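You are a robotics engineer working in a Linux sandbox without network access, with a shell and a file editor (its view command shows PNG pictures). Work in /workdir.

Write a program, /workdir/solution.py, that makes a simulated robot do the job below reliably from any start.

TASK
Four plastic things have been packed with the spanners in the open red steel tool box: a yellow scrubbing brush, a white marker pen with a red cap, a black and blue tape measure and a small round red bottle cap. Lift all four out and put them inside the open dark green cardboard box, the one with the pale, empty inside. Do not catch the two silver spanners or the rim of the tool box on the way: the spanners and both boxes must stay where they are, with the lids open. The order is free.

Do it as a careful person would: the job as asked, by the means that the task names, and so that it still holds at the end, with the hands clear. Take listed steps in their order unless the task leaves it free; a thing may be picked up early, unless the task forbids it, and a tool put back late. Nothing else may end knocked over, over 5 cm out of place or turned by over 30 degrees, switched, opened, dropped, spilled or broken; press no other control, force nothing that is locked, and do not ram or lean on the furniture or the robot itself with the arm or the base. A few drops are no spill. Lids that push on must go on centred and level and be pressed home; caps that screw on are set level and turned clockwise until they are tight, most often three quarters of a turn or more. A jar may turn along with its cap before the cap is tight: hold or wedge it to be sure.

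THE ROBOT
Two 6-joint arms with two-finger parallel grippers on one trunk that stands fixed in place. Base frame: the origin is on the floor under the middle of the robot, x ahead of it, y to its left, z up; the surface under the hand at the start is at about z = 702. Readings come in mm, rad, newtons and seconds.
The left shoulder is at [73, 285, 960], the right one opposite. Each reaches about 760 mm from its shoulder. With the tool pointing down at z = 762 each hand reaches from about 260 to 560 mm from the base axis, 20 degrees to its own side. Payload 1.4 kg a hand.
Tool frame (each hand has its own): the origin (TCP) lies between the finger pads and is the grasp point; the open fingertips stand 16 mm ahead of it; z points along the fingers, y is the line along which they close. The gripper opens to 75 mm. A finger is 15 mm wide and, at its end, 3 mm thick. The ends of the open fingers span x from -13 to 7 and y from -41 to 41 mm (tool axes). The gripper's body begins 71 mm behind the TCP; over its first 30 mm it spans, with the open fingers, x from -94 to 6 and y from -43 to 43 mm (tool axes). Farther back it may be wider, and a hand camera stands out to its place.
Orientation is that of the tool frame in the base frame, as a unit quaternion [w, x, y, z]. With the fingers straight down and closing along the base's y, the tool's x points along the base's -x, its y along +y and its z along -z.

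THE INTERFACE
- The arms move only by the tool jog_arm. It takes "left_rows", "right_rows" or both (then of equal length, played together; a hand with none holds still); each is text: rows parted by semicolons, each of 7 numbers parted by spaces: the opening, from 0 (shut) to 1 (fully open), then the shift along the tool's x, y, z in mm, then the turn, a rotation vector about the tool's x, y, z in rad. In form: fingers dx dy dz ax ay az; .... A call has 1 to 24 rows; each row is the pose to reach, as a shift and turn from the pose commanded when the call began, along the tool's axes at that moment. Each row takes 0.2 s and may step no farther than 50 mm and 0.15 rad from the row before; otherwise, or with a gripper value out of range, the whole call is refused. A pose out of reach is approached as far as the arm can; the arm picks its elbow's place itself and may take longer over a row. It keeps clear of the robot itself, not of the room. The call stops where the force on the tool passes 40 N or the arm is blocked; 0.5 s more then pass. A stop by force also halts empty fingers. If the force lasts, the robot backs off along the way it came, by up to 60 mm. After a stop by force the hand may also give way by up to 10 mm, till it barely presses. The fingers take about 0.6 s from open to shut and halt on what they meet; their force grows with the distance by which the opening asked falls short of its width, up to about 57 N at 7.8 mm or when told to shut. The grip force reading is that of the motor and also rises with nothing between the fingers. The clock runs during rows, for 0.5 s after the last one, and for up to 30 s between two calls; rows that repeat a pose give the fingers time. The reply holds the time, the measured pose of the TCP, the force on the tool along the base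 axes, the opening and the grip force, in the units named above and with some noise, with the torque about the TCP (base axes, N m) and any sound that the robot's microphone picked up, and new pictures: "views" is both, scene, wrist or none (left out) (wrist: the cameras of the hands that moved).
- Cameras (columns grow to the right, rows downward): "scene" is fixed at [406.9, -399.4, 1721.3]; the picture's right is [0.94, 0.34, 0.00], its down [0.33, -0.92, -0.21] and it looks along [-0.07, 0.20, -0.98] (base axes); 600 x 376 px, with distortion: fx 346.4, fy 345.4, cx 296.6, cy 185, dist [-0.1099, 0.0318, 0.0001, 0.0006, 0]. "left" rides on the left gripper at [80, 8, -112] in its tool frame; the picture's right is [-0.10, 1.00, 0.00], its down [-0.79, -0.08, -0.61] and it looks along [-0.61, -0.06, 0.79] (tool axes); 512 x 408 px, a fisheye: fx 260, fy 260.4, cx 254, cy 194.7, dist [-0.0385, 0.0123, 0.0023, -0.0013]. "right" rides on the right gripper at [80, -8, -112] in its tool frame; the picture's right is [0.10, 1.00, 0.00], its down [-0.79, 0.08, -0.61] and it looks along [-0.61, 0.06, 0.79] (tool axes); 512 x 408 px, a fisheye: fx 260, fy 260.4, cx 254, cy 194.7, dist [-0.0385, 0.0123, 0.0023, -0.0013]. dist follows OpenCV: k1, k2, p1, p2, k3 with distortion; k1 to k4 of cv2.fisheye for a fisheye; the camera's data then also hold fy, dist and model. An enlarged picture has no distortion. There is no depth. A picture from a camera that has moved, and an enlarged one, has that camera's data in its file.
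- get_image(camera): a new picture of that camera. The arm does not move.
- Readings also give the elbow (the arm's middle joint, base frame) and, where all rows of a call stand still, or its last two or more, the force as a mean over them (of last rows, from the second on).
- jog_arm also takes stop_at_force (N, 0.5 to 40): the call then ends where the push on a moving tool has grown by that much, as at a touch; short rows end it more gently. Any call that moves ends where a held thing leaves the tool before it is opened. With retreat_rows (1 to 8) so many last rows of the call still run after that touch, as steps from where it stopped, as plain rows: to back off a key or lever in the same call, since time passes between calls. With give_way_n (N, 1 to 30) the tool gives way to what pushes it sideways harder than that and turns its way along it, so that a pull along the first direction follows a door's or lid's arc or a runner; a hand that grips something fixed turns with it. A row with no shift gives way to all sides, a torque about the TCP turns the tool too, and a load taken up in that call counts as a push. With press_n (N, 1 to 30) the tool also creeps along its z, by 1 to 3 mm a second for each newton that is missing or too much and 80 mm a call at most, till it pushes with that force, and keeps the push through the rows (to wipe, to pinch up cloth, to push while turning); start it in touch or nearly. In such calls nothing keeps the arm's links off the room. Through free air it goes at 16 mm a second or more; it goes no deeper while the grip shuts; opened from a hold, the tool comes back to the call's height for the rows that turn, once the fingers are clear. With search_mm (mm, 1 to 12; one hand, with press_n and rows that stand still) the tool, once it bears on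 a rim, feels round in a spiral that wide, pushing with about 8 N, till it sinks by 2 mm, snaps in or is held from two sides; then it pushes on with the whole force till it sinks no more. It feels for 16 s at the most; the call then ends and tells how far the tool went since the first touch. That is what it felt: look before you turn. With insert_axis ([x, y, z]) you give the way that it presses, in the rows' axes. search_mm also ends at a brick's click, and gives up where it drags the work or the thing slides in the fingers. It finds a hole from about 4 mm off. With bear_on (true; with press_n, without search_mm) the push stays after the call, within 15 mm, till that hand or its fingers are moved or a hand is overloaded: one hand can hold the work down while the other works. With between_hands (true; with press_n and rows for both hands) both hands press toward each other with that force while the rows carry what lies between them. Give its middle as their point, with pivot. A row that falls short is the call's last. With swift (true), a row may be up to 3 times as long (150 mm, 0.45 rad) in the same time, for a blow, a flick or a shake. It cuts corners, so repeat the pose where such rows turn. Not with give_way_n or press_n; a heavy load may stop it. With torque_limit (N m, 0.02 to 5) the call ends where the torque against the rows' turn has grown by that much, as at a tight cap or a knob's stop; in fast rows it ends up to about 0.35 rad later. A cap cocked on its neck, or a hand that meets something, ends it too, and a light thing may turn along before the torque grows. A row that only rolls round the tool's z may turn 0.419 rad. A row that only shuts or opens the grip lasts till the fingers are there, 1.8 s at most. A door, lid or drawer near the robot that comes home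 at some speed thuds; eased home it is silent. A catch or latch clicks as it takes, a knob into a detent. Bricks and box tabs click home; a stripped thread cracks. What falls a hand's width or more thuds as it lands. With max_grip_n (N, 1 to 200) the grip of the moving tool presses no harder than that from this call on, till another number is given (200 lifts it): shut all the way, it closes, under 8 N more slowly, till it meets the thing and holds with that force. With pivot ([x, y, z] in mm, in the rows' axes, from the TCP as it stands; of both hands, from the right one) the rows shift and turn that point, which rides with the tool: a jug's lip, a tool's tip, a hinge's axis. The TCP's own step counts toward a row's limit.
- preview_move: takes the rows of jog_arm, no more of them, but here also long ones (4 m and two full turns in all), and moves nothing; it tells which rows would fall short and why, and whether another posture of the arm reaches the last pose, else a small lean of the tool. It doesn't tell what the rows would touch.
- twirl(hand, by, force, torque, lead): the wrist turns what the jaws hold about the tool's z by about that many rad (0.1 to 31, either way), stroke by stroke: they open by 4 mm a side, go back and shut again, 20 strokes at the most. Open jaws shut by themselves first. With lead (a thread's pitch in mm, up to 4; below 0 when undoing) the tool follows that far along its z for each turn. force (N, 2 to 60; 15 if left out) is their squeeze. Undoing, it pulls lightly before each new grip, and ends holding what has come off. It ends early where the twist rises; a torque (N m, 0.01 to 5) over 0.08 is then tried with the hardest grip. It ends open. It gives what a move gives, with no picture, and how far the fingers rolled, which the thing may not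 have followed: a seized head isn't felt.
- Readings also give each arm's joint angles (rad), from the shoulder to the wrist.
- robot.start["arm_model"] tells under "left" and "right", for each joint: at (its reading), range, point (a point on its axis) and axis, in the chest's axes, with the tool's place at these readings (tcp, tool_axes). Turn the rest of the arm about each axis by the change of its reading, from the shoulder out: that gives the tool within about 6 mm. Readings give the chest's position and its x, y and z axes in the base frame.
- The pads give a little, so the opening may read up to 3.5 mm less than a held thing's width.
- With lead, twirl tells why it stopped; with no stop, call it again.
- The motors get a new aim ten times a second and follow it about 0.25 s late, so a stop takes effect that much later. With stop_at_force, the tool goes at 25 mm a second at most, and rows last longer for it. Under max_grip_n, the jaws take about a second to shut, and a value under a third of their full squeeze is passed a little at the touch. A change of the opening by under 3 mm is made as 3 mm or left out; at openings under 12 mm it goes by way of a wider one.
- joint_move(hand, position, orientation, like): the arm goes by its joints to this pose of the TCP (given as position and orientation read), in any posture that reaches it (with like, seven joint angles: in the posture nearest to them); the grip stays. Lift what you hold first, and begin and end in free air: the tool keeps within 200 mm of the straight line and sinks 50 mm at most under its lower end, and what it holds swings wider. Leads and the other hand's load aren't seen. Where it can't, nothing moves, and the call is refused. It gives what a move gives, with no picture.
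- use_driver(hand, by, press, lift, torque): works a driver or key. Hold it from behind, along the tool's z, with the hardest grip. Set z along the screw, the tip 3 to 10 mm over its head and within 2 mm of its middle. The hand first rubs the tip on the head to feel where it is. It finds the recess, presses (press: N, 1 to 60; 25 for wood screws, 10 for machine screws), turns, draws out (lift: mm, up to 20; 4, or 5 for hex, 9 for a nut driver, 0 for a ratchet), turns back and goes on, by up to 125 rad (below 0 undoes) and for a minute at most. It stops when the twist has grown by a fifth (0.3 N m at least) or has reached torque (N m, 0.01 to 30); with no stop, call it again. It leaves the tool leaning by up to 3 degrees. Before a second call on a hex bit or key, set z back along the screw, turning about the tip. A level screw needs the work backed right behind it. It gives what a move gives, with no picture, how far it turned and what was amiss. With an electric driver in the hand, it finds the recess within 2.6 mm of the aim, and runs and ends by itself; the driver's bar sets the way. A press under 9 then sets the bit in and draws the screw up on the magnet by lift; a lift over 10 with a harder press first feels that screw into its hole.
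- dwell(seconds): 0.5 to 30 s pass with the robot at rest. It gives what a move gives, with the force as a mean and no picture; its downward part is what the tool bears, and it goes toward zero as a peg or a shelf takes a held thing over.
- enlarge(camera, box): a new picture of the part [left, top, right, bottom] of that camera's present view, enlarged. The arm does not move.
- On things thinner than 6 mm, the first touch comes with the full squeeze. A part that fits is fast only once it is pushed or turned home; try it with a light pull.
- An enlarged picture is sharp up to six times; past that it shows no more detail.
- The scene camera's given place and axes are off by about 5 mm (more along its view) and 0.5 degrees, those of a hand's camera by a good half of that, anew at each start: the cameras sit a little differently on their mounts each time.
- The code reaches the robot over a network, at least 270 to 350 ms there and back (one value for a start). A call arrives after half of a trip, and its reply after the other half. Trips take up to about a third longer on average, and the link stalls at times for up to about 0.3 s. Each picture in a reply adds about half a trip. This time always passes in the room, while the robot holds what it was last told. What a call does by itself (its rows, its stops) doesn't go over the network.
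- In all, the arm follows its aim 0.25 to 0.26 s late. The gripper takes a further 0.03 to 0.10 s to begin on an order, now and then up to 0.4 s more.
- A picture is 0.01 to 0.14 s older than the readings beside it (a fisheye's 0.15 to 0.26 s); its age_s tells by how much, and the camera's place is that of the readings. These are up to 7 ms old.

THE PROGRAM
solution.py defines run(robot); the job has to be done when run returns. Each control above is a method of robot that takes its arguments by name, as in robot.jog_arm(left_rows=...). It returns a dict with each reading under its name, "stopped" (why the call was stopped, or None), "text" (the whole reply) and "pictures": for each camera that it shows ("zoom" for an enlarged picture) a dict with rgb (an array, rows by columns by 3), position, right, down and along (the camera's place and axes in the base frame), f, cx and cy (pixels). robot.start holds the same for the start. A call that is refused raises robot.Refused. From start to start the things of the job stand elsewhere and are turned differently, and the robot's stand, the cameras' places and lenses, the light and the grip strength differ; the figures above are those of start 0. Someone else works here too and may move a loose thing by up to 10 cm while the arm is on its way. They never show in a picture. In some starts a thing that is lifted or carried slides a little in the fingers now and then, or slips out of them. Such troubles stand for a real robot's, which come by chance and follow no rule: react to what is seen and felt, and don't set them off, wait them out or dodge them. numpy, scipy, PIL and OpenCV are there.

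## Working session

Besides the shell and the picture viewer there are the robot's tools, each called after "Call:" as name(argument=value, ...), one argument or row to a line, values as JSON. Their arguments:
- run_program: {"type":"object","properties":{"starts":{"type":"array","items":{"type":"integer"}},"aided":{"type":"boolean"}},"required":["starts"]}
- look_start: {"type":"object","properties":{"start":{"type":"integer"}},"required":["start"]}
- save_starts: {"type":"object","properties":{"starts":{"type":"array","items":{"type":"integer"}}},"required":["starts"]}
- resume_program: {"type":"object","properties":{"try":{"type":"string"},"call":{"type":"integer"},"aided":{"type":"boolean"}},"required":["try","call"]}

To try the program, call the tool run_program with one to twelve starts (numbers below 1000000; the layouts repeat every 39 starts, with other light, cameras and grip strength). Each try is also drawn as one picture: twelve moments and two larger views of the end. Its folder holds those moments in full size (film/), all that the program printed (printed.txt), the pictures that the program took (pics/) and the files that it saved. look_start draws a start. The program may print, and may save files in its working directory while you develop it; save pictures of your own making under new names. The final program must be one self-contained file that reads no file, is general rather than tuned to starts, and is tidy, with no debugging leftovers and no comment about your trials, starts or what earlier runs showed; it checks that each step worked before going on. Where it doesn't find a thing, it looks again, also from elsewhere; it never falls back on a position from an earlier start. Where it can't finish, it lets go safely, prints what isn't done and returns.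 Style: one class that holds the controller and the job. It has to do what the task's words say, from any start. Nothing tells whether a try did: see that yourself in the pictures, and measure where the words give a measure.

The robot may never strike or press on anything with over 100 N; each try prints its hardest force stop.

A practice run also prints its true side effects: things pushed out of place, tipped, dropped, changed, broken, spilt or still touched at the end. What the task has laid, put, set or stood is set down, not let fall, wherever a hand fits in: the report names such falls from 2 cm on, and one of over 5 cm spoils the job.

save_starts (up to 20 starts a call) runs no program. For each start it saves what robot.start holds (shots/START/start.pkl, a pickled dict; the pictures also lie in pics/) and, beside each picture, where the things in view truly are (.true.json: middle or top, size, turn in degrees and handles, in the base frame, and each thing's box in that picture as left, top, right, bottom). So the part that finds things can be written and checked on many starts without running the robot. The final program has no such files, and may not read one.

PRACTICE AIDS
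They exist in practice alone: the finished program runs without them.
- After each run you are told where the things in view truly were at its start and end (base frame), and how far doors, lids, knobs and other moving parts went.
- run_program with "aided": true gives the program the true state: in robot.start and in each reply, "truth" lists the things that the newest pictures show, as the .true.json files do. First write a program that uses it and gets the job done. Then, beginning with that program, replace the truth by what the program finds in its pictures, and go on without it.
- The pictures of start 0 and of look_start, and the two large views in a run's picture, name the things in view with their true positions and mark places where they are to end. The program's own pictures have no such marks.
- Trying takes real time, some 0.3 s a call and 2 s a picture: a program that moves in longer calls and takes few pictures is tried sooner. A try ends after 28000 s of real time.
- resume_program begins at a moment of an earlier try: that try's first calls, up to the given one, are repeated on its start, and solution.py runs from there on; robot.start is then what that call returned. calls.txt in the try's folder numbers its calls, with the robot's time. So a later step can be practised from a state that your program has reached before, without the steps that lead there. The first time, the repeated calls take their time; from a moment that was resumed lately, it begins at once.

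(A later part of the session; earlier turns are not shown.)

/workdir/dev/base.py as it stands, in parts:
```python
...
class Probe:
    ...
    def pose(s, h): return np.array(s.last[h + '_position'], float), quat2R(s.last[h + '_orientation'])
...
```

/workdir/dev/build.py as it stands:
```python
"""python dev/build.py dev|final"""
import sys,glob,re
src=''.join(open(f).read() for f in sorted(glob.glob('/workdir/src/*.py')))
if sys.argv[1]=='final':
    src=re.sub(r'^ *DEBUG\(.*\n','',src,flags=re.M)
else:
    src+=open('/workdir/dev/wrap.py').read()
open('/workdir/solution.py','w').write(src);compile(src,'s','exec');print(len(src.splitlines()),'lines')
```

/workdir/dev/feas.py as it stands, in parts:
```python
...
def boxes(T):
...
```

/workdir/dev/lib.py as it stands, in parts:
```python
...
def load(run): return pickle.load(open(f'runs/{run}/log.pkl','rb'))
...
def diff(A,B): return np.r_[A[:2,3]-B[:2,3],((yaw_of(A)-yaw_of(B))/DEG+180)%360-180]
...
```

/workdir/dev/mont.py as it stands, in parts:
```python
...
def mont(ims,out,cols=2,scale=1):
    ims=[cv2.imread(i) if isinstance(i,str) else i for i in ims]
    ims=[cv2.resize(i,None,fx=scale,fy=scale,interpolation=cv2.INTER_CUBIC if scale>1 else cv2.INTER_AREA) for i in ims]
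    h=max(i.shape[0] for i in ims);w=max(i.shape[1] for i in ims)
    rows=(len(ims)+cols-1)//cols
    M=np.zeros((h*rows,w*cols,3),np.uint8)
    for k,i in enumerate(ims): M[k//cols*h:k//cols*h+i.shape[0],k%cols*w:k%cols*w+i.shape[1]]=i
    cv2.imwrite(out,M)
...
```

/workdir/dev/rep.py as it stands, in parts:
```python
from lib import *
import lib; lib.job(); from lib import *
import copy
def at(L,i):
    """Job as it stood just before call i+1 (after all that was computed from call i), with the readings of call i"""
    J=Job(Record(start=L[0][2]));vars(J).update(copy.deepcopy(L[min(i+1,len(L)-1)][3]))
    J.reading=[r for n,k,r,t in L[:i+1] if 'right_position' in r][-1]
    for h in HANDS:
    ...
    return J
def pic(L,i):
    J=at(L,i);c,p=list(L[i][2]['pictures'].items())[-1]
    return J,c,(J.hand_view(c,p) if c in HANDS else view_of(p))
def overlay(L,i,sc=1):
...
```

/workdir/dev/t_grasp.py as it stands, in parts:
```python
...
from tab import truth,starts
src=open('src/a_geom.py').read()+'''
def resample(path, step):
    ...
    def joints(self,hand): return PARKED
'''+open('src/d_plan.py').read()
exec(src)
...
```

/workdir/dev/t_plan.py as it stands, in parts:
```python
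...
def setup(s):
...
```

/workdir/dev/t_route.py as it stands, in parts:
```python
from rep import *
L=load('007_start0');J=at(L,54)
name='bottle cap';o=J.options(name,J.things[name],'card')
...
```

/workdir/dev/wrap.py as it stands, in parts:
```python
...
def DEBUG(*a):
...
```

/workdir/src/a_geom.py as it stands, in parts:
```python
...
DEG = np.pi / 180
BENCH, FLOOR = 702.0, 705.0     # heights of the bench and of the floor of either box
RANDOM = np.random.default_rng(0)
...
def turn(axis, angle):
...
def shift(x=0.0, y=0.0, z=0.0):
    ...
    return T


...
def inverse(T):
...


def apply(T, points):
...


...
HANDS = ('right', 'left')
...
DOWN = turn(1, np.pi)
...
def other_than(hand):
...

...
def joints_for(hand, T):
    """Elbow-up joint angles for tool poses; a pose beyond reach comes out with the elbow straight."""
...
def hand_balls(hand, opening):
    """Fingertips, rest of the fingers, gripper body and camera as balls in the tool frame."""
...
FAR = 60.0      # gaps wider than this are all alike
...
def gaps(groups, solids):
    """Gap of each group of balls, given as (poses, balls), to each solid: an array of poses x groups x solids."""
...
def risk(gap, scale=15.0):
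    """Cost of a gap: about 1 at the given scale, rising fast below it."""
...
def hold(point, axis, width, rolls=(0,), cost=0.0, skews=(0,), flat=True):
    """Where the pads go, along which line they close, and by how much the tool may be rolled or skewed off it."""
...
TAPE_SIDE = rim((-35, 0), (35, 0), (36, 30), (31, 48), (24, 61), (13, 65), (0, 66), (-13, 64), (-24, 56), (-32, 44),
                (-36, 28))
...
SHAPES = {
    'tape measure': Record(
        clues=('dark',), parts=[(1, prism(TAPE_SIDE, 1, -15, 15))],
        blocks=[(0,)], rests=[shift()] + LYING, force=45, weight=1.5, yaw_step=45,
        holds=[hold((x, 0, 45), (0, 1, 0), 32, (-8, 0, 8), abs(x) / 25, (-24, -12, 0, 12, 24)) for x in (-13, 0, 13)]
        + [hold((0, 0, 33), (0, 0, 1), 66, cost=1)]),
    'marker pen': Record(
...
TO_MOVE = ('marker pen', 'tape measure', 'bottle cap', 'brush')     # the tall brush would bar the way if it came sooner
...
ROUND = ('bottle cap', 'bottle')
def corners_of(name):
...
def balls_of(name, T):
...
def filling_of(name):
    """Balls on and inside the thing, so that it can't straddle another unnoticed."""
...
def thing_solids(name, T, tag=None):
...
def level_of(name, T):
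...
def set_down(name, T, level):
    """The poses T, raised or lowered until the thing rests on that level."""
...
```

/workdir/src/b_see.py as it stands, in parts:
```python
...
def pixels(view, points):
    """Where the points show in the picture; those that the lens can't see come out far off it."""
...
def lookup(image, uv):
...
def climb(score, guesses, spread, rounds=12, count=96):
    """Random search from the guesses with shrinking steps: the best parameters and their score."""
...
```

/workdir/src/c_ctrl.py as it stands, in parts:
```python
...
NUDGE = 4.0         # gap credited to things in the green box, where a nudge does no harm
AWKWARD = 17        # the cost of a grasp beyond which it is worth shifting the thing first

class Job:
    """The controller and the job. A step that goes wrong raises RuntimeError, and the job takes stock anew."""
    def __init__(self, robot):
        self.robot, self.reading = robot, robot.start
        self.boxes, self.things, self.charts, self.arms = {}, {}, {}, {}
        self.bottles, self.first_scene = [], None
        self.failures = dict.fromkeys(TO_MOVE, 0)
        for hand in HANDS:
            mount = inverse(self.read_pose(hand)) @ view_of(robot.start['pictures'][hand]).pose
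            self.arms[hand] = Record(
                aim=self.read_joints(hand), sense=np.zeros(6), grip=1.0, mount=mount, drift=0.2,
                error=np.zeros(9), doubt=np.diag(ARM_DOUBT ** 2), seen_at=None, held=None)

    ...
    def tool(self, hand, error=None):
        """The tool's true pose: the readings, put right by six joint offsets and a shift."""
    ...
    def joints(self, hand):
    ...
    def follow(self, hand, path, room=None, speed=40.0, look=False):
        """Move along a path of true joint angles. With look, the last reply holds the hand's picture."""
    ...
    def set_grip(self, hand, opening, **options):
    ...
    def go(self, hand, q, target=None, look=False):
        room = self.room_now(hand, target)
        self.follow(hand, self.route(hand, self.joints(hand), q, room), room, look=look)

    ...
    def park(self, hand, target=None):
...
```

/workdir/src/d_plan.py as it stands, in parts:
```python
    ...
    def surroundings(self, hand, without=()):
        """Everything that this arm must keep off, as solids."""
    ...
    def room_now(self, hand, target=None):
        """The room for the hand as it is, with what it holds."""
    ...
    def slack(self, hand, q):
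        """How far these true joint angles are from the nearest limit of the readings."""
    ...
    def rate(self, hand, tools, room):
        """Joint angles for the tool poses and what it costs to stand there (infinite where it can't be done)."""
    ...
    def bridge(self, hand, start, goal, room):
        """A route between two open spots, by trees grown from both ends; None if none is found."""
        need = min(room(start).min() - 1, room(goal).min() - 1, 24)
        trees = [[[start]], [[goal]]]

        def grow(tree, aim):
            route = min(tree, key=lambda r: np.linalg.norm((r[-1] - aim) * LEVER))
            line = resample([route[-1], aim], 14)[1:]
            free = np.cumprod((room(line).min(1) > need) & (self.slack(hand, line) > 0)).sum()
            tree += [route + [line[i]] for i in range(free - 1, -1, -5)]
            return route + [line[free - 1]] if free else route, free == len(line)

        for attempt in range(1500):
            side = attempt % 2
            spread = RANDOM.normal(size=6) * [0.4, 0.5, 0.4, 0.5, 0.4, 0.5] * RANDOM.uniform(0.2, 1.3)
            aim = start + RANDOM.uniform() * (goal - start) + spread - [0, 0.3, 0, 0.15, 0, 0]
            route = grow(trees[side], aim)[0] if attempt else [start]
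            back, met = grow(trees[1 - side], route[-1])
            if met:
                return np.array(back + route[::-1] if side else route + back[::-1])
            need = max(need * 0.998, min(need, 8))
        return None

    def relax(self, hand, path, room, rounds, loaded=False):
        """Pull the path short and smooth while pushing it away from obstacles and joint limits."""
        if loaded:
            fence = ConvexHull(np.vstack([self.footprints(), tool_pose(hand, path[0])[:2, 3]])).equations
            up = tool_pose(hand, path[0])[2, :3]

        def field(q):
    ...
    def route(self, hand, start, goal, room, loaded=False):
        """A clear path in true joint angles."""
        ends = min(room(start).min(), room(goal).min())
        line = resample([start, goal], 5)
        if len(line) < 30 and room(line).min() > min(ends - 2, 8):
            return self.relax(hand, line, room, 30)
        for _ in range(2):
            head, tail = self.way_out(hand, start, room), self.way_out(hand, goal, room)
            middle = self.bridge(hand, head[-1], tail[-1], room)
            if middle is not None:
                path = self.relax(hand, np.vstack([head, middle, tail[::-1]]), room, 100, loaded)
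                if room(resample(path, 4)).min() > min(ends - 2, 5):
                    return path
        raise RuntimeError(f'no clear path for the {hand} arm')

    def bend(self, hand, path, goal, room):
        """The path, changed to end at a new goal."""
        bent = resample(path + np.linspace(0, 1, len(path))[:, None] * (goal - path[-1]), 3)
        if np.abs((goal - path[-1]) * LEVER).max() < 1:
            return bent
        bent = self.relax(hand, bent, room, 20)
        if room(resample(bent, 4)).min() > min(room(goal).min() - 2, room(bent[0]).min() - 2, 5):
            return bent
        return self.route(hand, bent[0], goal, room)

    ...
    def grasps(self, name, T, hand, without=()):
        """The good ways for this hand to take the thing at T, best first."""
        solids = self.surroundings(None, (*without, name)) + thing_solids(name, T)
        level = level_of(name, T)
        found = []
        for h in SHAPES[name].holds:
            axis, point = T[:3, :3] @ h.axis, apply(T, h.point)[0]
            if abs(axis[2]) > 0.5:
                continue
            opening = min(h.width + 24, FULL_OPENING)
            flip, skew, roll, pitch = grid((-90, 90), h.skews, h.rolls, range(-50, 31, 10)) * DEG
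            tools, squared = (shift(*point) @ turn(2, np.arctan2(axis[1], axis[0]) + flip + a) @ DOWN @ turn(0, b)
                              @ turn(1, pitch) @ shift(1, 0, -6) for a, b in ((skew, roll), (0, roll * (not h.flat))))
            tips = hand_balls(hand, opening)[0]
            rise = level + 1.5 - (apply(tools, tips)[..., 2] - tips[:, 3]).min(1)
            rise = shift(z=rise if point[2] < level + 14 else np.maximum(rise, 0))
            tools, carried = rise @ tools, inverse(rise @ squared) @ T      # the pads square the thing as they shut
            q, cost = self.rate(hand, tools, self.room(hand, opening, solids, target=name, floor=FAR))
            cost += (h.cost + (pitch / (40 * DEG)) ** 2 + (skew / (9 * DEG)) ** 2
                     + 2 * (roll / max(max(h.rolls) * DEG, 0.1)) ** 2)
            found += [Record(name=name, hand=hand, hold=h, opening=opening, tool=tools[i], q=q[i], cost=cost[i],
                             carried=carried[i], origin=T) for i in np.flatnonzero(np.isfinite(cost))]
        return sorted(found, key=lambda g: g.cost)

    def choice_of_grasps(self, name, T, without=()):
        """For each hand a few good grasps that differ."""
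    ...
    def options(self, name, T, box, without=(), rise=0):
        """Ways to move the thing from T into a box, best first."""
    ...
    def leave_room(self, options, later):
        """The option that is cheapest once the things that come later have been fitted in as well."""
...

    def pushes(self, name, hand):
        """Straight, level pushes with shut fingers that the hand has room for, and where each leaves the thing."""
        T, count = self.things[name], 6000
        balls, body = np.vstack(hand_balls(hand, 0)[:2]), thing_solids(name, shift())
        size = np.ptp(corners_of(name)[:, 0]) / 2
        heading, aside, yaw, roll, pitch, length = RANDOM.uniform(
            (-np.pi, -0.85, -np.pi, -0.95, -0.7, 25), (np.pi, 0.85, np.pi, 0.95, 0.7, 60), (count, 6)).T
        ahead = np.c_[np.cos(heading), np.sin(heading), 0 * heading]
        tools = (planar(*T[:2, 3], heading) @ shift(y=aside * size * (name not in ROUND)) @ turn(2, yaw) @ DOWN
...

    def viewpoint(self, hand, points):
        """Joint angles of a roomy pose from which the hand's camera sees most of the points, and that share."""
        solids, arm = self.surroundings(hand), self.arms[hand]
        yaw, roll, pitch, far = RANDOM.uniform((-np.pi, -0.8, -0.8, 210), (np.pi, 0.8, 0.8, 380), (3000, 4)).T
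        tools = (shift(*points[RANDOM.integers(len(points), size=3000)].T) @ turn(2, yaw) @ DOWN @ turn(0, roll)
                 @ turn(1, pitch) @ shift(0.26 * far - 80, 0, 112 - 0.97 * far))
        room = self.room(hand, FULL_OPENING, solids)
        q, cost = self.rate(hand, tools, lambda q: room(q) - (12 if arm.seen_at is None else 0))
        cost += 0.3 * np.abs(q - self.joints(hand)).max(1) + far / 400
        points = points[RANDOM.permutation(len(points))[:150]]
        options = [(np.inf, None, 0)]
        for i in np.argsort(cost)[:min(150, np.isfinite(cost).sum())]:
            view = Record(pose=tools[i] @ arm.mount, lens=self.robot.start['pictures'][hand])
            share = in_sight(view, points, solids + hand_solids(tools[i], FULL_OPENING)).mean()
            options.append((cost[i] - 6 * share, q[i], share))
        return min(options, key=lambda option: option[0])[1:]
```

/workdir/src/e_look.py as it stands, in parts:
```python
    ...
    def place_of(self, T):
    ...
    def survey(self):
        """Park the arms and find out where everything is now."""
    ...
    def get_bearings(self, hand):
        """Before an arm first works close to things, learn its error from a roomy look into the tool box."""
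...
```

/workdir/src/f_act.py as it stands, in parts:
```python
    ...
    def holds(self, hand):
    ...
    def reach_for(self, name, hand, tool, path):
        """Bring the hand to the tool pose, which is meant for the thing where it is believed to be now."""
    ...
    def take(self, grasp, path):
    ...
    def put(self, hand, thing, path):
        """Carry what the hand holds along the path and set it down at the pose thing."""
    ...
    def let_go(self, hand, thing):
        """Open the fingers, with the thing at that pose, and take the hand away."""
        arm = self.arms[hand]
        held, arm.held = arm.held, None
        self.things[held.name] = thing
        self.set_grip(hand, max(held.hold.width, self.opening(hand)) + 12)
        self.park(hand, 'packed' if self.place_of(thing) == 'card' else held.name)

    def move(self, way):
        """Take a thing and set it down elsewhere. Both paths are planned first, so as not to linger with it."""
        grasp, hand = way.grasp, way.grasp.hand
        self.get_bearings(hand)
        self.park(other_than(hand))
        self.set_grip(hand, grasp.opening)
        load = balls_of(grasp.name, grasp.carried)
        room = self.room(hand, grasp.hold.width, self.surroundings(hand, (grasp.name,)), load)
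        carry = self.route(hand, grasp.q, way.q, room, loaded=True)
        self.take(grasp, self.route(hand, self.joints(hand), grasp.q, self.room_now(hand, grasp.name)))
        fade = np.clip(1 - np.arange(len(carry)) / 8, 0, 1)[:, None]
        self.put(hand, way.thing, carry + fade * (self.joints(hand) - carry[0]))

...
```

```bash
cd /workdir && cp -r src src_v1 && python - <<'E'
p='src/d_plan.py';s=open(p).read()
a=s.index('    def pushes(');b=s.index('    def viewpoint(')
s=s[:a]+'''    def drags(self, name, hand):
        """Ways to slide the thing along under the shut fingertips: the tool's poses, and where the thing ends."""
        T, solids = self.things[name], self.surroundings(None, (name,))
        corners, tips = apply(T, corners_of(name)), hand_balls(hand, 0)[0]
        top = np.r_[corners[:, :2].mean(0), corners[:, 2].max()]
        room = self.room(hand, 0, solids, floor=FAR)

        def touching(p):
            x, y, yaw, roll, pitch = p.T
            tools = turn(2, yaw) @ DOWN @ turn(0, roll) @ turn(1, pitch)
            points = apply(tools, tips)
            weight = np.exp(points[..., 2:].min(1, keepdims=True) - points[..., 2:])
            return shift(x, y, 1.5) @ shift(*(top - (points * weight).sum(1) / weight.sum(1)).T) @ tools

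        def ease(p):
            q = joints_for(hand, shift(z=HOVER / 2) @ touching(p))
            return -(risk(room(q)).sum(1) + risk(100 * self.slack(hand, q), 12) + (p ** 2) @ [0.04, 0.04, 0, 2, 2])

        guesses = RANDOM.uniform(-1, 1, (3000, 5)) * [3, 3, np.pi, 0.9, 0.7]
        first = climb(ease, guesses, np.array([2, 2, 0.3, 0.15, 0.15]), 14, 200)[0]
        others, part, ways = [s for s in solids if s.tag != 'floor'], np.linspace(0, 1, 8)[:, None], []
        for length, heading in product((30, 60, 90), np.arange(0, 360, 20) * DEG):
            stroke = length * np.array([np.cos(heading), np.sin(heading)])
            things = shift(*(part * stroke).T) @ T
            gap = gaps([(things, filling_of(name))], others).min((1, 2))
            if gap.min() > min(gap[0] - 1, 12):
                strokes = [touching(first + part * np.r_[stroke, 0, -upright * first[3:]])
                           for upright in (0, 0.25, 0.5, 0.75, 1)]
                costs = [self.rate(hand, shift(z=HOVER / 2) @ tools, room)[1].max() for tools in strokes]
                ways.append(Record(name=name, hand=hand, tools=strokes[np.argmin(costs)], thing=things[-1],
                                   cost=min(costs) + risk(gap.min()) + length / 60))
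        return ways

    def best_shift(self, name, within):
        """A drag, or a move within the tool box, after which the thing is easier to take; None if none is."""
        T = self.things[name]
        hands = {way.grasp.hand for way in self.options(name, set_down(name, self.boxes['card'], FLOOR), 'card')} or HANDS
        shifts = self.options(name, T, 'steel')
        if name != 'brush':
            shifts += [drag for hand in HANDS for drag in self.drags(name, hand)]
        size, tried, best = np.ptp(corners_of(name)[:, 0]) / 2 * (name not in ROUND), [T], None
        lowest = 1.3 * within
        for way in sorted(shifts, key=lambda way: way.cost):
            apart = [np.hypot(np.linalg.norm((way.thing - other)[:2, 3]), size * np.linalg.norm((way.thing - other)[:2, 0]))
                     for other in tried]
            if len(tried) <= 30 and way.cost < min(within, lowest - 2) and min(apart) > 14 + size / 6:
                tried.append(way.thing)
                way.after = min([g.cost for hand in hands for g in self.grasps(name, way.thing, hand)], default=np.inf)
                if way.cost + way.after < lowest:
                    best, lowest = way, way.cost + way.after
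        return best

'''+s[b:]
s=s.replace("solids = self.surroundings(None, (*without, name)) + thing_solids(name, T)\n        level = level_of(name, T)\n        found = []\n        for h in SHAPES[name].holds:\n            axis, point = T[:3, :3] @ h.axis, apply(T, h.point)[0]\n            if abs(axis[2]) > 0.5:\n                continue\n",
"level, found = level_of(name, T), []\n        for h in SHAPES[name].holds:\n            axis, point = T[:3, :3] @ h.axis, apply(T, h.point)[0]\n            if abs(axis[2]) > 0.5:\n                continue\n            solids = self.surroundings(None, (*without, name)) + thing_solids(name, T)\n")
s=s.replace("            solids = self.surroundings(None, (*without, name)) + thing_solids(name, T)\n            opening","            opening").replace("        level, found = level_of(name, T), []\n","        solids = self.surroundings(None, (*without, name)) + thing_solids(name, T)\n        level, found = level_of(name, T), []\n")
open(p,'w').write(s)
p='src/c_ctrl.py';s=open(p).read()
s=s.replace("AWKWARD = 17 ","HOVER = 7.0         # height over a thing's top from which the fingertips press down to drag it\nAWKWARD = 17 ")
open(p,'w').write(s)
E
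cat shots/0/pics/000_scene.true.json | python -c "
import json,sys
d=json.load(sys.stdin)
for t in (d if isinstance(d,list) else d.get('things',d)): print(t)" | head -20; ls runs/005_start3/pics runs/006_start0/pics | head -80
```

```text
{'name': 'scrubbing brush', 'centre': [560.0, -79.0, 747.0], 'size': [163.0, 63.0, 84.0], 'yaw': -90.0, 'tilt': 0, 'foot_top_z': [705.0, 789.0], 'handles': [[560.0, -69.0, 780.0]], 'box': [368, 144, 398, 198]}
{'name': 'green brake pad box', 'centre': [373.0, -418.0, 737.0], 'size': [222.0, 152.0, 71.0], 'yaw': -71.0, 'tilt': 0, 'foot_top_z': [702.0, 773.0], 'box': [254, 219, 312, 304]}
{'name': 'marker pen', 'centre': [440.0, -82.0, 714.0], 'size': [135.0, 20.0, 18.0], 'yaw': -90.0, 'tilt': 0, 'foot_top_z': [705.0, 723.0], 'box': [334, 139, 354, 182]}
{'name': 'tape measure', 'centre': [329.0, -42.0, 738.0], 'size': [72.0, 32.0, 67.0], 'yaw': -90.0, 'tilt': 1, 'foot_top_z': [705.0, 772.0], 'box': [305, 121, 323, 150]}
{'name': 'lid', 'centre': [330.0, -132.0, 716.0], 'size': [40.0, 40.0, 22.0], 'yaw': -90.0, 'tilt': 0, 'foot_top_z': [705.0, 727.0], 'box': [298, 157, 310, 170]}
{'name': 'spanner', 'centre': [505.0, -45.0, 709.0], 'size': [174.0, 30.0, 9.0], 'yaw': -90.0, 'tilt': 1, 'foot_top_z': [703.0, 714.0], 'handles': [[504.0, -45.0, 709.0]], 'box': [355, 131, 379, 183]}
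{'name': 'spanner', 'centre': [390.0, -72.0, 708.0], 'size': [141.0, 23.0, 7.0], 'yaw': -90.0, 'tilt': 1, 'foot_top_z': [704.0, 713.0], 'handles': [[389.0, -73.0, 708.0]], 'box': [318, 132, 338, 174]}
{'name': 'tool box lid', 'centre': [450.0, 104.0, 896.0], 'handles': [[472.0, 132.0, 891.0]], 'moves': 'turns', 'axis': [-1.0, 0.0, 0.0], 'pivot': [450.0, 62.0, 778.0], 'now': 100.0, 'shut_open': [0.0, 100.0], 'box': [303, 25, 472, 132]}
{'name': 'left tool box latch', 'centre': [310.0, -191.0, 764.0], 'handles': [[310.0, -193.0, 790.0]], 'moves': 'turns', 'axis': [1.0, 0.0, 0.0], 'pivot': [310.0, -188.0, 746.0], 'now': 0.0, 'shut_open': [0.0, 60.0]}
{'name': 'green brake pad box lid', 'centre': [526.0, -368.0, 840.0], 'handles': [[554.0, -357.0, 893.0]], 'moves': 'turns', 'axis': [-0.32, 0.95, 0.0], 'pivot': [445.0, -394.0, 776.0], 'now': 150.0, 'shut_open': [0.0, 150.0], 'box': [312, 198, 371, 333]}
{'name': 'red tool box', 'centre': [450.0, -62.0, 740.0], 'size': [385.0, 243.0, 76.0], 'yaw': 0.0, 'tilt': 0, 'foot_top_z': [702.0, 778.0], 'box': [284, 92, 427, 215]}
{'name': 'fuel bottle cap', 'centre': [650.0, -350.0, 886.0], 'size': [38.0, 38.0, 20.0], 'yaw': -90.0, 'tilt': 0, 'foot_top_z': [876.0, 896.0], 'box': [393, 264, 412, 281]}
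{'name': 'right tool box latch', 'centre': [590.0, -191.0, 764.0], 'handles': [[590.0, -193.0, 790.0]], 'moves': 'turns', 'axis': [1.0, 0.0, 0.0], 'pivot': [590.0, -188.0, 746.0], 'now': 0.0, 'shut_open': [0.0, 60.0], 'box': [378, 204, 393, 212]}
{'name': 'fuel bottle', 'centre': [650.0, -350.0, 797.0], 'size': [72.0, 71.0, 190.0], 'yaw': -90.0, 'tilt': 0, 'foot_top_z': [702.0, 892.0], 'box': [371, 257, 410, 287]}
runs/005_start3/pics:
000_left.json
000_left.png
000_right.json
000_right.png
000_scene.json
000_scene.png
011_right.json
011_right.png
017_zoom.json
017_zoom.png
018_right.json
018_right.png
023_right.json
023_right.png
032_right.json
032_right.png
037_zoom.json
037_zoom.png
039_right.json
039_right.png
045_right.json
045_right.png
055_right.json
055_right.png
060_zoom.json
060_zoom.png
062_right.json
062_right.png
067_right.json
067_right.png
070_right.json
070_right.png

runs/006_start0/pics:
000_left.json
000_left.png
000_right.json
000_right.png
000_scene.json
000_scene.png
003_right.json
003_right.png
007_left.json
007_left.png
008_scene.json
008_scene.png
009_zoom.json
009_zoom.png
010_zoom.json
010_zoom.png
013_right.json
013_right.png
014_right.json
014_right.png
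016_right.json
016_right.png
020_right.json
020_right.png
```

```bash
cd /workdir && cat > dev/t_tape.py <<'E'
from rep import *
ims=[]
for run in ['007_start0']:
  L=load(run)
  for i,(n,k,r,t) in enumerate(L):
    if n=='jog_arm' and r.get('pictures'):
        J,c,v=pic(L,i)
        if 'tape measure' not in J.things: continue
        T=J.things['tape measure'];e=apply(inverse(T),[v.pose[:3,3]])[0]
        if abs(e[1])/np.linalg.norm(e)<0.35: continue
        s=np.sign(e[1]);x,z=np.meshgrid(np.arange(-55,55,0.25),np.arange(85,-10,-0.25));P_=apply(T,np.stack([x,0*x+15*s,z],-1))
        im=lookup(v.rgb,pixels(v,P_))[:,:,::-1];im=(255*(np.clip(im,0,255)/255)**0.5).astype(np.uint8).copy()
        cv2.polylines(im,[np.int32(np.c_[(TAPE_SIDE[:,0]+55)*4,(85-TAPE_SIDE[:,1])*4])],True,(0,255,255),1);cv2.putText(im,f'{i} {e.round()}',(3,14),0,0.5,(0,255,255),1);ims.append(im)
print(len(ims));mont(ims[:6],'v/a.png',3)
E
python dev/t_tape.py
```

```text
10
```

View /workdir/v/a.png

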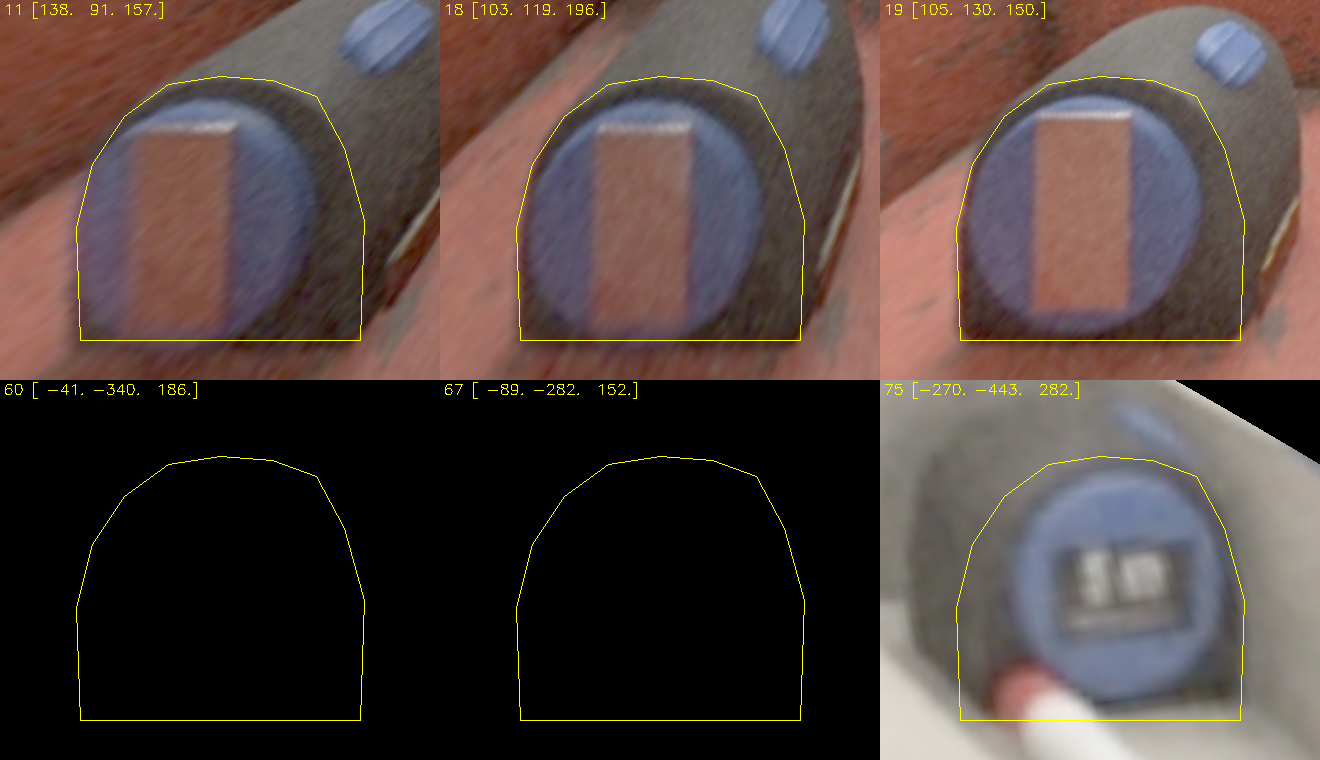

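```bash
cd /workdir && python - <<'E'
p='src/a_geom.py';s=open(p).read()
s=s.replace("        + [hold((0, 0, 33), (0, 0, 1), 66, cost=1)]),","        + [hold((0, 0, 33), (0, 0, 1), 66, cost=1), hold((-1, 0, 34), (1, 0, 0), 68, (-8, 0, 8), 5)]),")
open(p,'w').write(s)
p='src/f_act.py';s=open(p).read()
a=s.index('    def move(self, way):')
s=s[:a]+'''    def move(self, options, later=()):
        """Take a thing and set it down elsewhere. Both paths are planned first, so as not to linger with it."""
        for _ in range(4):
            way = self.leave_room(options, later) if later else options[0]
            grasp, hand = way.grasp, way.grasp.hand
            DEBUG('move', grasp.name, hand, grasp.cost, way.cost, 'width', grasp.hold.width, 'to', way.thing[:3, 3])
            self.make_ready(hand, grasp.opening)
            path = self.route(hand, self.joints(hand), grasp.q, self.room_now(hand, grasp.name))
            room = self.room(hand, grasp.hold.width, self.surroundings(hand, (grasp.name,)),
                             balls_of(grasp.name, grasp.carried))
            carry = None if path is None else self.route(hand, grasp.q, way.q, room, loaded=True)
            if carry is not None:
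                self.take(grasp, path)
                fade = np.clip(1 - np.arange(len(carry)) / 8, 0, 1)[:, None]
                return self.put(hand, way.thing, carry + fade * (self.joints(hand) - carry[0]))
            options = [other for other in options if other.grasp is not grasp] or options[1:] or options
        raise RuntimeError(f'there is no clear path for the {grasp.name}')

    def drag(self, way):
        """Press the shut fingertips on the thing's top and slide it to where it is easier to take."""
        hand, name, before = way.hand, way.name, self.things[way.name]
        DEBUG('drag', name, hand, way.cost, way.after, (way.thing - before)[:2, 3], np.arccos(-way.tools[[0, -1], 2, 2]) / DEG)
        self.make_ready(hand, 0)
        above = shift(z=HOVER) @ way.tools
        self.reach_for(name, hand, above[0], self.path_to(hand, joints_for(hand, above[0]), self.room_now(hand, name)))
        offset = shift(*np.outer((self.things[name] - before)[:3, 3], np.linspace(1, 0, len(above))))
        stroke = [self.tool(hand), *(offset @ shift(z=-HOVER) @ way.tools), shift(z=HOVER) @ above[-1]]
        self.follow(hand, joints_for(hand, np.array(stroke)), speed=6)
        self.things[name] = way.thing
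        self.park(hand, name)
        del self.things[name]       # the next survey finds where it has really got to

    def make_ready(self, hand, opening):
        self.get_bearings(hand)
        self.park(other_than(hand))
        self.set_grip(hand, opening, max_grip_n=200 if opening else 10)

    def free_hands(self):
        """After a mishap: set down again, where it was taken, what a hand still holds."""
        for hand, arm in self.arms.items():
            if self.holds(hand):
                goal = joints_for(hand, arm.held.origin @ inverse(arm.held.carried))
                self.put(hand, arm.held.origin, self.path_to(hand, goal, self.room_now(hand), loaded=True))
            arm.held = None

    # ----------------------------------------------------------------------------------------------- the job

    def left_over(self):
        return [name for name in TO_MOVE if name not in self.things or self.place_of(self.things[name]) != 'card']

    def work_on(self, name, later):
        """One step toward getting this thing into the green box; False if there is none."""
        T = self.things[name]
        options = self.options(name, T, 'card')
        if not options and self.choice_of_grasps(name, T):
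            for other in set(TO_MOVE) - set(self.left_over()):      # something in the box may be in the way
                ways = self.options(name, T, 'card', (other,)) and self.options(other, self.things[other], 'card')
                if ways and self.tries[name] < 4:
                    self.move(ways, [name] + later)
                    return True
        cost = min([way.grasp.cost for way in options], default=40)
        way = self.best_shift(name, cost) if cost > AWKWARD and (self.tries[name] < 4 or not options) else None
        if way:
            self.drag(way) if hasattr(way, 'tools') else self.move([way])
        else:
            options = options or self.options(name, T, 'card', rise=19) or self.options(name, T, 'card', rise=23)
            if options:
                self.move(options, later)
        return bool(way or options)

    def advance(self):
        """Work on the first thing that allows it; one that has given trouble goes to the back."""
        todo = sorted(self.left_over(), key=lambda name: self.tries[name] // 4)
        for name in todo:
            self.tries[name] += 1
            if name in self.things and self.work_on(name, [other for other in todo if other != name]):
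                return

    def take_stock(self):
        self.free_hands()
        self.survey()

    def succeeds(self, step):
        try:
            step()
        except (RuntimeError, ValueError, cv2.error, self.robot.Refused) as trouble:
            print('Trouble:', trouble)
            DEBUG(traceback.format_exc(-3) if not isinstance(trouble, RuntimeError) else '')
            return False
        return True

    def run(self):
        self.succeeds(self.set_out)
        mishaps = 0
        while mishaps < 4:
            mishaps = 0 if self.succeeds(self.take_stock) else mishaps + 1
            if not mishaps:
                if all(self.tries[name] >= 8 for name in self.left_over()):
                    break
                self.succeeds(self.advance)
        for hand in HANDS:
            self.succeeds(lambda: self.withdraw(hand))
        left = self.left_over()
        print('Not in the green box: ' + ', '.join(left) if left else 'All four things are in the green box.')

    def withdraw(self, hand):
        """Lower what the hand may still hold as far as there is room, let go of it, and park."""
        held = self.arms[hand].held
        if self.holds(hand):
            path = joints_for(hand, shift(z=-np.arange(0.0, 400, 2)) @ self.tool(hand))
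            gap = self.room_now(hand)(path).min(1)
            free = np.cumprod((gap > min(gap[0] - 1, 6)) & (self.slack(hand, path) > 0)).sum()
            self.follow(hand, path[:max(free, 2)], speed=10)
            self.let_go(hand, self.tool(hand) @ held.carried)
        self.park(hand)


def run(robot):
    Job(robot).run()
'''
s=s.replace("        self.things[held.name] = thing\n","        self.things[held.name] = thing\n")
open(p,'w').write(s)
p='src/d_plan.py';s=open(p).read()
s=s.replace('''        """A clear path in true joint angles."""''','''        """A clear path in true joint angles; None if none is found."""''')
s=s.replace('''        raise RuntimeError(f'no clear path for the {hand} arm')
''','''        return None

    def path_to(self, hand, goal, room, loaded=False):
        path = self.route(hand, self.joints(hand), goal, room, loaded)
        if path is None:
            raise RuntimeError(f'there is no clear path for the {hand} arm')
        return path
''')
s=s.replace("        return self.route(hand, bent[0], goal, room)","        return self.path_to(hand, goal, room)")
open(p,'w').write(s)
p='src/c_ctrl.py';s=open(p).read()
s=s.replace("self.follow(hand, self.route(hand, self.joints(hand), q, room), room, look=look)","self.follow(hand, self.path_to(hand, q, room), room, look=look)")
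s=s.replace("self.failures = dict","self.tries = dict")
open(p,'w').write(s)
E
cat > dev/t_shift.py <<'E'
from t_plan import *
for s in map(int,sys.argv[1:]):
    J=setup(s);todo=list(TO_MOVE);print(s,end=' ')
    for name in TO_MOVE:
        todo.remove(name)
        for k in range(3):
            o=J.options(name,J.things[name],'card');c=min([w.grasp.cost for w in o],default=40)
            if c<=AWKWARD: break
            t=time.time();w=J.best_shift(name,c)
            if w is None: print('no shift',end=' ');break
            a=inverse(J.boxes['steel'])@J.things[name];b=inverse(J.boxes['steel'])@w.thing
            if hasattr(w,'tools'):
                S=J.surroundings(None,(name,));g=J.room(w.hand,0,S,floor=FAR)(joints_for(w.hand,w.tools)).min(0)
                print(f'\n   {name[:4]} drag {w.hand[0]} cost {w.cost:.0f} after {w.after:.0f}','lean',np.arccos(-w.tools[[0,-1],2,2])/DEG,'gap',g.min().round(),S[g.argmin()].tag,diff(b,a),f'{time.time()-t:.0f}s',end=' ')
            else: print(f'\n   {name[:4]} relay {w.grasp.hand[0]} cost {w.cost:.0f} after {w.after:.0f}',diff(b,a),f'{time.time()-t:.0f}s',end=' ')
            J.things[name]=w.thing
        if not o: print(name[:4],'NONE',end=' ');del J.things[name];continue
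        w=J.leave_room(o,todo);g=w.grasp;J.arms[g.hand].seen_at=g.q;J.things[name]=w.thing
        print(f'| {name[:4]} {g.hand[0]}{g.hold.width:.0f} {g.cost:.0f}+{w.cost-g.cost:.0f}',end=' ')
    print(flush=True)
E
(timeout 550 python dev/t_shift.py 18 55 28 33 25 > v/o1.txt 2>&1 &) ; timeout 550 python dev/t_shift.py 26 32 36 38 0 > v/o2.txt 2>&1; sleep 15; cat v/o1.txt v/o2.txt
```

```text
18 | mark r16 10+2 | tape r68 9+4 
   bott drag l cost 4 after 2 lean [45.6 22.9] gap 15.0 steel [-15.6  88.6   0. ] 7s | bott r40 6+16 | brus r26 5+5 
55 | mark r16 14+6 | tape r68 9+3 
   bott drag l cost 4 after 1 lean [44.9 11.3] gap 22.0 card lid [-15.6  88.6   0. ] 6s | bott r40 1+6 | brus r26 7+11 
28 | mark r16 6+5 | tape r68 9+6 
   bott drag l cost 4 after 2 lean [45.6 11.5] gap 21.0 card lid [-15.6  88.6   0. ] 6s | bott r40 6+16 | brus r26 4+7 
33 | mark l16 6+8 | tape r68 15+8 
   bott drag l cost 3 after 1 lean [43.2 10.9] gap 28.0 card lid [-15.6  88.6   0. ] 7s | bott r40 8+12 | brus l26 8+13 
25 | mark r16 12+6 | tape r32 5+7 | bott r40 11+6 
   brus relay l cost 14 after 4 [-118.9    6.2    0. ] 1s | brus r26 6+14 
26 | mark r16 10+4 | tape r68 9+9 
   bott drag r cost 2 after 2 lean [36.9 18.5] gap 27.0 card lid [-10.4  59.1   0. ] 5s | bott r40 4+10 | brus r26 1+5 
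32 | mark r16 8+4 | tape r68 10+8 
   bott drag l cost 2 after 1 lean [28.  21.1] gap 22.0 card lid [-10.4  59.1   0. ] 5s | bott r40 3+10 | brus l26 3+7 
36 | mark l16 10+9 | tape l32 8+13 
   bott drag l cost 2 after 1 lean [30.4 22.8] gap 34.0 card lid [-10.4  59.1   0. ] 5s | bott r40 4+5 
   brus relay l cost 8 after 6 [-225.5    6.2    0. ] 1s | brus l26 3+16 
38 | mark r16 8+4 | tape r68 9+6 
   bott drag l cost 2 after 2 lean [25.1 12.6] gap 22.0 steel [-10.4  59.1   0. ] 5s | bott r40 2+5 | brus l26 3+12 
0 | mark r16 4+4 | tape r32 1+12 | bott r40 4+7 | brus r26 1+9 
```

```bash
cd /workdir && python dev/build.py dev
```

```text
1731 lines
```

Call:
run_program(
  starts=[41,18],
)

```text
start 41: the program ran to its end; ended at 427 s after 148 calls; force stops 0; side effects: none; picture: runs/008_start41/film.png
truly, at the start (base frame, mm): scrubbing brush middle [612.0, 3.0, 747.0], turned -90.0 degrees; green brake pad box middle [380.0, -330.0, 737.0], turned 1.0 degrees; marker pen middle [492.0, 0.0, 714.0], turned -90.0 degrees; tape measure middle [381.0, 40.0, 738.0], turned -90.0 degrees; lid middle [382.0, -50.0, 716.0], turned -90.0 degrees; spanner middle [557.0, 37.0, 709.0], turned -90.0 degrees; spanner middle [442.0, 10.0, 708.0], turned -90.0 degrees; green brake pad box lid middle [377.0, -169.0, 840.0], turned to 150.0 degrees (shut 0.0, open 150.0); tool box lid middle [502.0, 186.0, 896.0], turned to 100.0 degrees (shut 0.0, open 100.0); left tool box latch middle [362.0, -109.0, 764.0], turned to 0.0 degrees (shut 0.0, open 60.0); fuel bottle cap middle [600.0, -300.0, 886.0], turned -90.0 degrees; red tool box middle [502.0, 20.0, 740.0], turned 0.0 degrees; fuel bottle middle [600.0, -300.0, 797.0], turned -90.0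 degrees; right tool box latch middle [642.0, -109.0, 764.0], turned to 0.0 degrees (shut 0.0, open 60.0); funnel middle [620.0, -440.0, 752.0], turned -90.0 degrees
truly, at the end (base frame, mm): scrubbing brush middle [384.0, -291.0, 747.0], turned -179.0 degrees; green brake pad box middle [383.0, -330.0, 737.0], turned 2.0 degrees; marker pen middle [423.0, -328.0, 714.0], turned -178.0 degrees; tape measure middle [439.0, -362.0, 738.0], turned -180.0 degrees; lid middle [316.0, -347.0, 716.0], turned -128.0 degrees; spanner middle [557.0, 37.0, 709.0], turned -90.0 degrees; spanner middle [442.0, 10.0, 708.0], turned -90.0 degrees
truly, parts that move: green brake pad box lid turns from 0 (shut) to 150 (open) degrees: 150 at the start, 150 to 150 on the way, 150 at the end; tool box lid turns from 0 (shut) to 100 (open) degrees: 100 at the start, 100 to 100 on the way, 100 at the end; left tool box latch turns from 0 (shut) to 60 (open) degrees: 0 at the start, 0 to 0 on the way, 0 at the end; right tool box latch turns from 0 (shut) to 60 (open) degrees: 0 at the start, 0 to 0 on the way, 0 at the end; parts scale tare button slides from 0 (shut) to 2 (open) mm: -0 at the start, -0 to -0 on the way, -0 at the end
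Trouble: the right arm is 31 mm off its path
Trouble: the right arm is 32 mm off its path
Trouble: there is no room to set the bottle cap down
All four things are in the green box.

start 18: the program ran to its end; ended at 237 s after 54 calls; force stops 0; side effects: none; picture: runs/008_start18/film.png
truly, at the start (base frame, mm): scrubbing brush middle [620.0, 3.0, 747.0], turned -90.0 degrees; green brake pad box middle [369.0, -225.0, 737.0], turned 1.0 degrees; marker pen middle [500.0, 0.0, 714.0], turned -90.0 degrees; tape measure middle [389.0, 40.0, 738.0], turned -90.0 degrees; lid middle [390.0, -50.0, 716.0], turned -90.0 degrees; spanner middle [565.0, 37.0, 709.0], turned -90.0 degrees; spanner middle [450.0, 10.0, 708.0], turned -90.0 degrees; tool box lid middle [510.0, 186.0, 896.0], turned to 100.0 degrees (shut 0.0, open 100.0); green brake pad box lid middle [368.0, -64.0, 840.0], turned to 150.0 degrees (shut 0.0, open 150.0); red tool box middle [510.0, 20.0, 740.0], turned 0.0 degrees; fuel bottle cap middle [650.0, -300.0, 886.0], turned -90.0 degrees; spark plugs carton middle [615.0, 275.0, 729.0], turned -99.0 degrees; right tool box latch middle [650.0, -109.0, 764.0], turned to 0.0 degrees (shut 0.0, open 60.0)
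truly, at the end (base frame, mm): scrubbing brush middle [620.0, 3.0, 747.0], turned -90.0 degrees; green brake pad box middle [369.0, -225.0, 737.0], turned 1.0 degrees; marker pen middle [500.0, 0.0, 714.0], turned -90.0 degrees; tape measure middle [389.0, 40.0, 738.0], turned -90.0 degrees; lid middle [390.0, -50.0, 716.0], turned -90.0 degrees; spanner middle [565.0, 37.0, 709.0], turned -90.0 degrees; spanner middle [450.0, 10.0, 708.0], turned -90.0 degrees
truly, parts that move: tool box lid turns from 0 (shut) to 100 (open) degrees: 100 at the start, 100 to 100 on the way, 100 at the end; green brake pad box lid turns from 0 (shut) to 150 (open) degrees: 150 at the start, 150 to 150 on the way, 150 at the end; right tool box latch turns from 0 (shut) to 60 (open) degrees: 0 at the start, 0 to 0 on the way, 0 at the end; crimper anvil slides from 0 (shut) to 11 (open) mm: -0 at the start, -0 to -0 on the way, -0 at the end; crimper jaws turns from 0 (shut) to 6 (open) degrees: -0 at the start, -0 to -0 on the way, -0 at the end; parts scale tare button slides from 0 (shut) to 2 (open) mm: -0 at the start, -0 to -0 on the way, -0 at the end
Trouble: the left arm is 216 mm off its path
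Trouble: the marker pen is not where it was
Trouble: the marker pen is not where it was
Trouble: the marker pen is not where it was
Trouble: the marker pen is not where it was
Trouble: row 13 steps farther than a row can; nothing moved
Trouble: there is no clear path for the right arm
Trouble: there is no clear path for the right arm
Trouble: there is no clear path for the right arm
Trouble: there is no clear path for the right arm
Trouble: there is no clear path for the right arm
Not in the green box: marker pen, tape measure, bottle cap, brush
```

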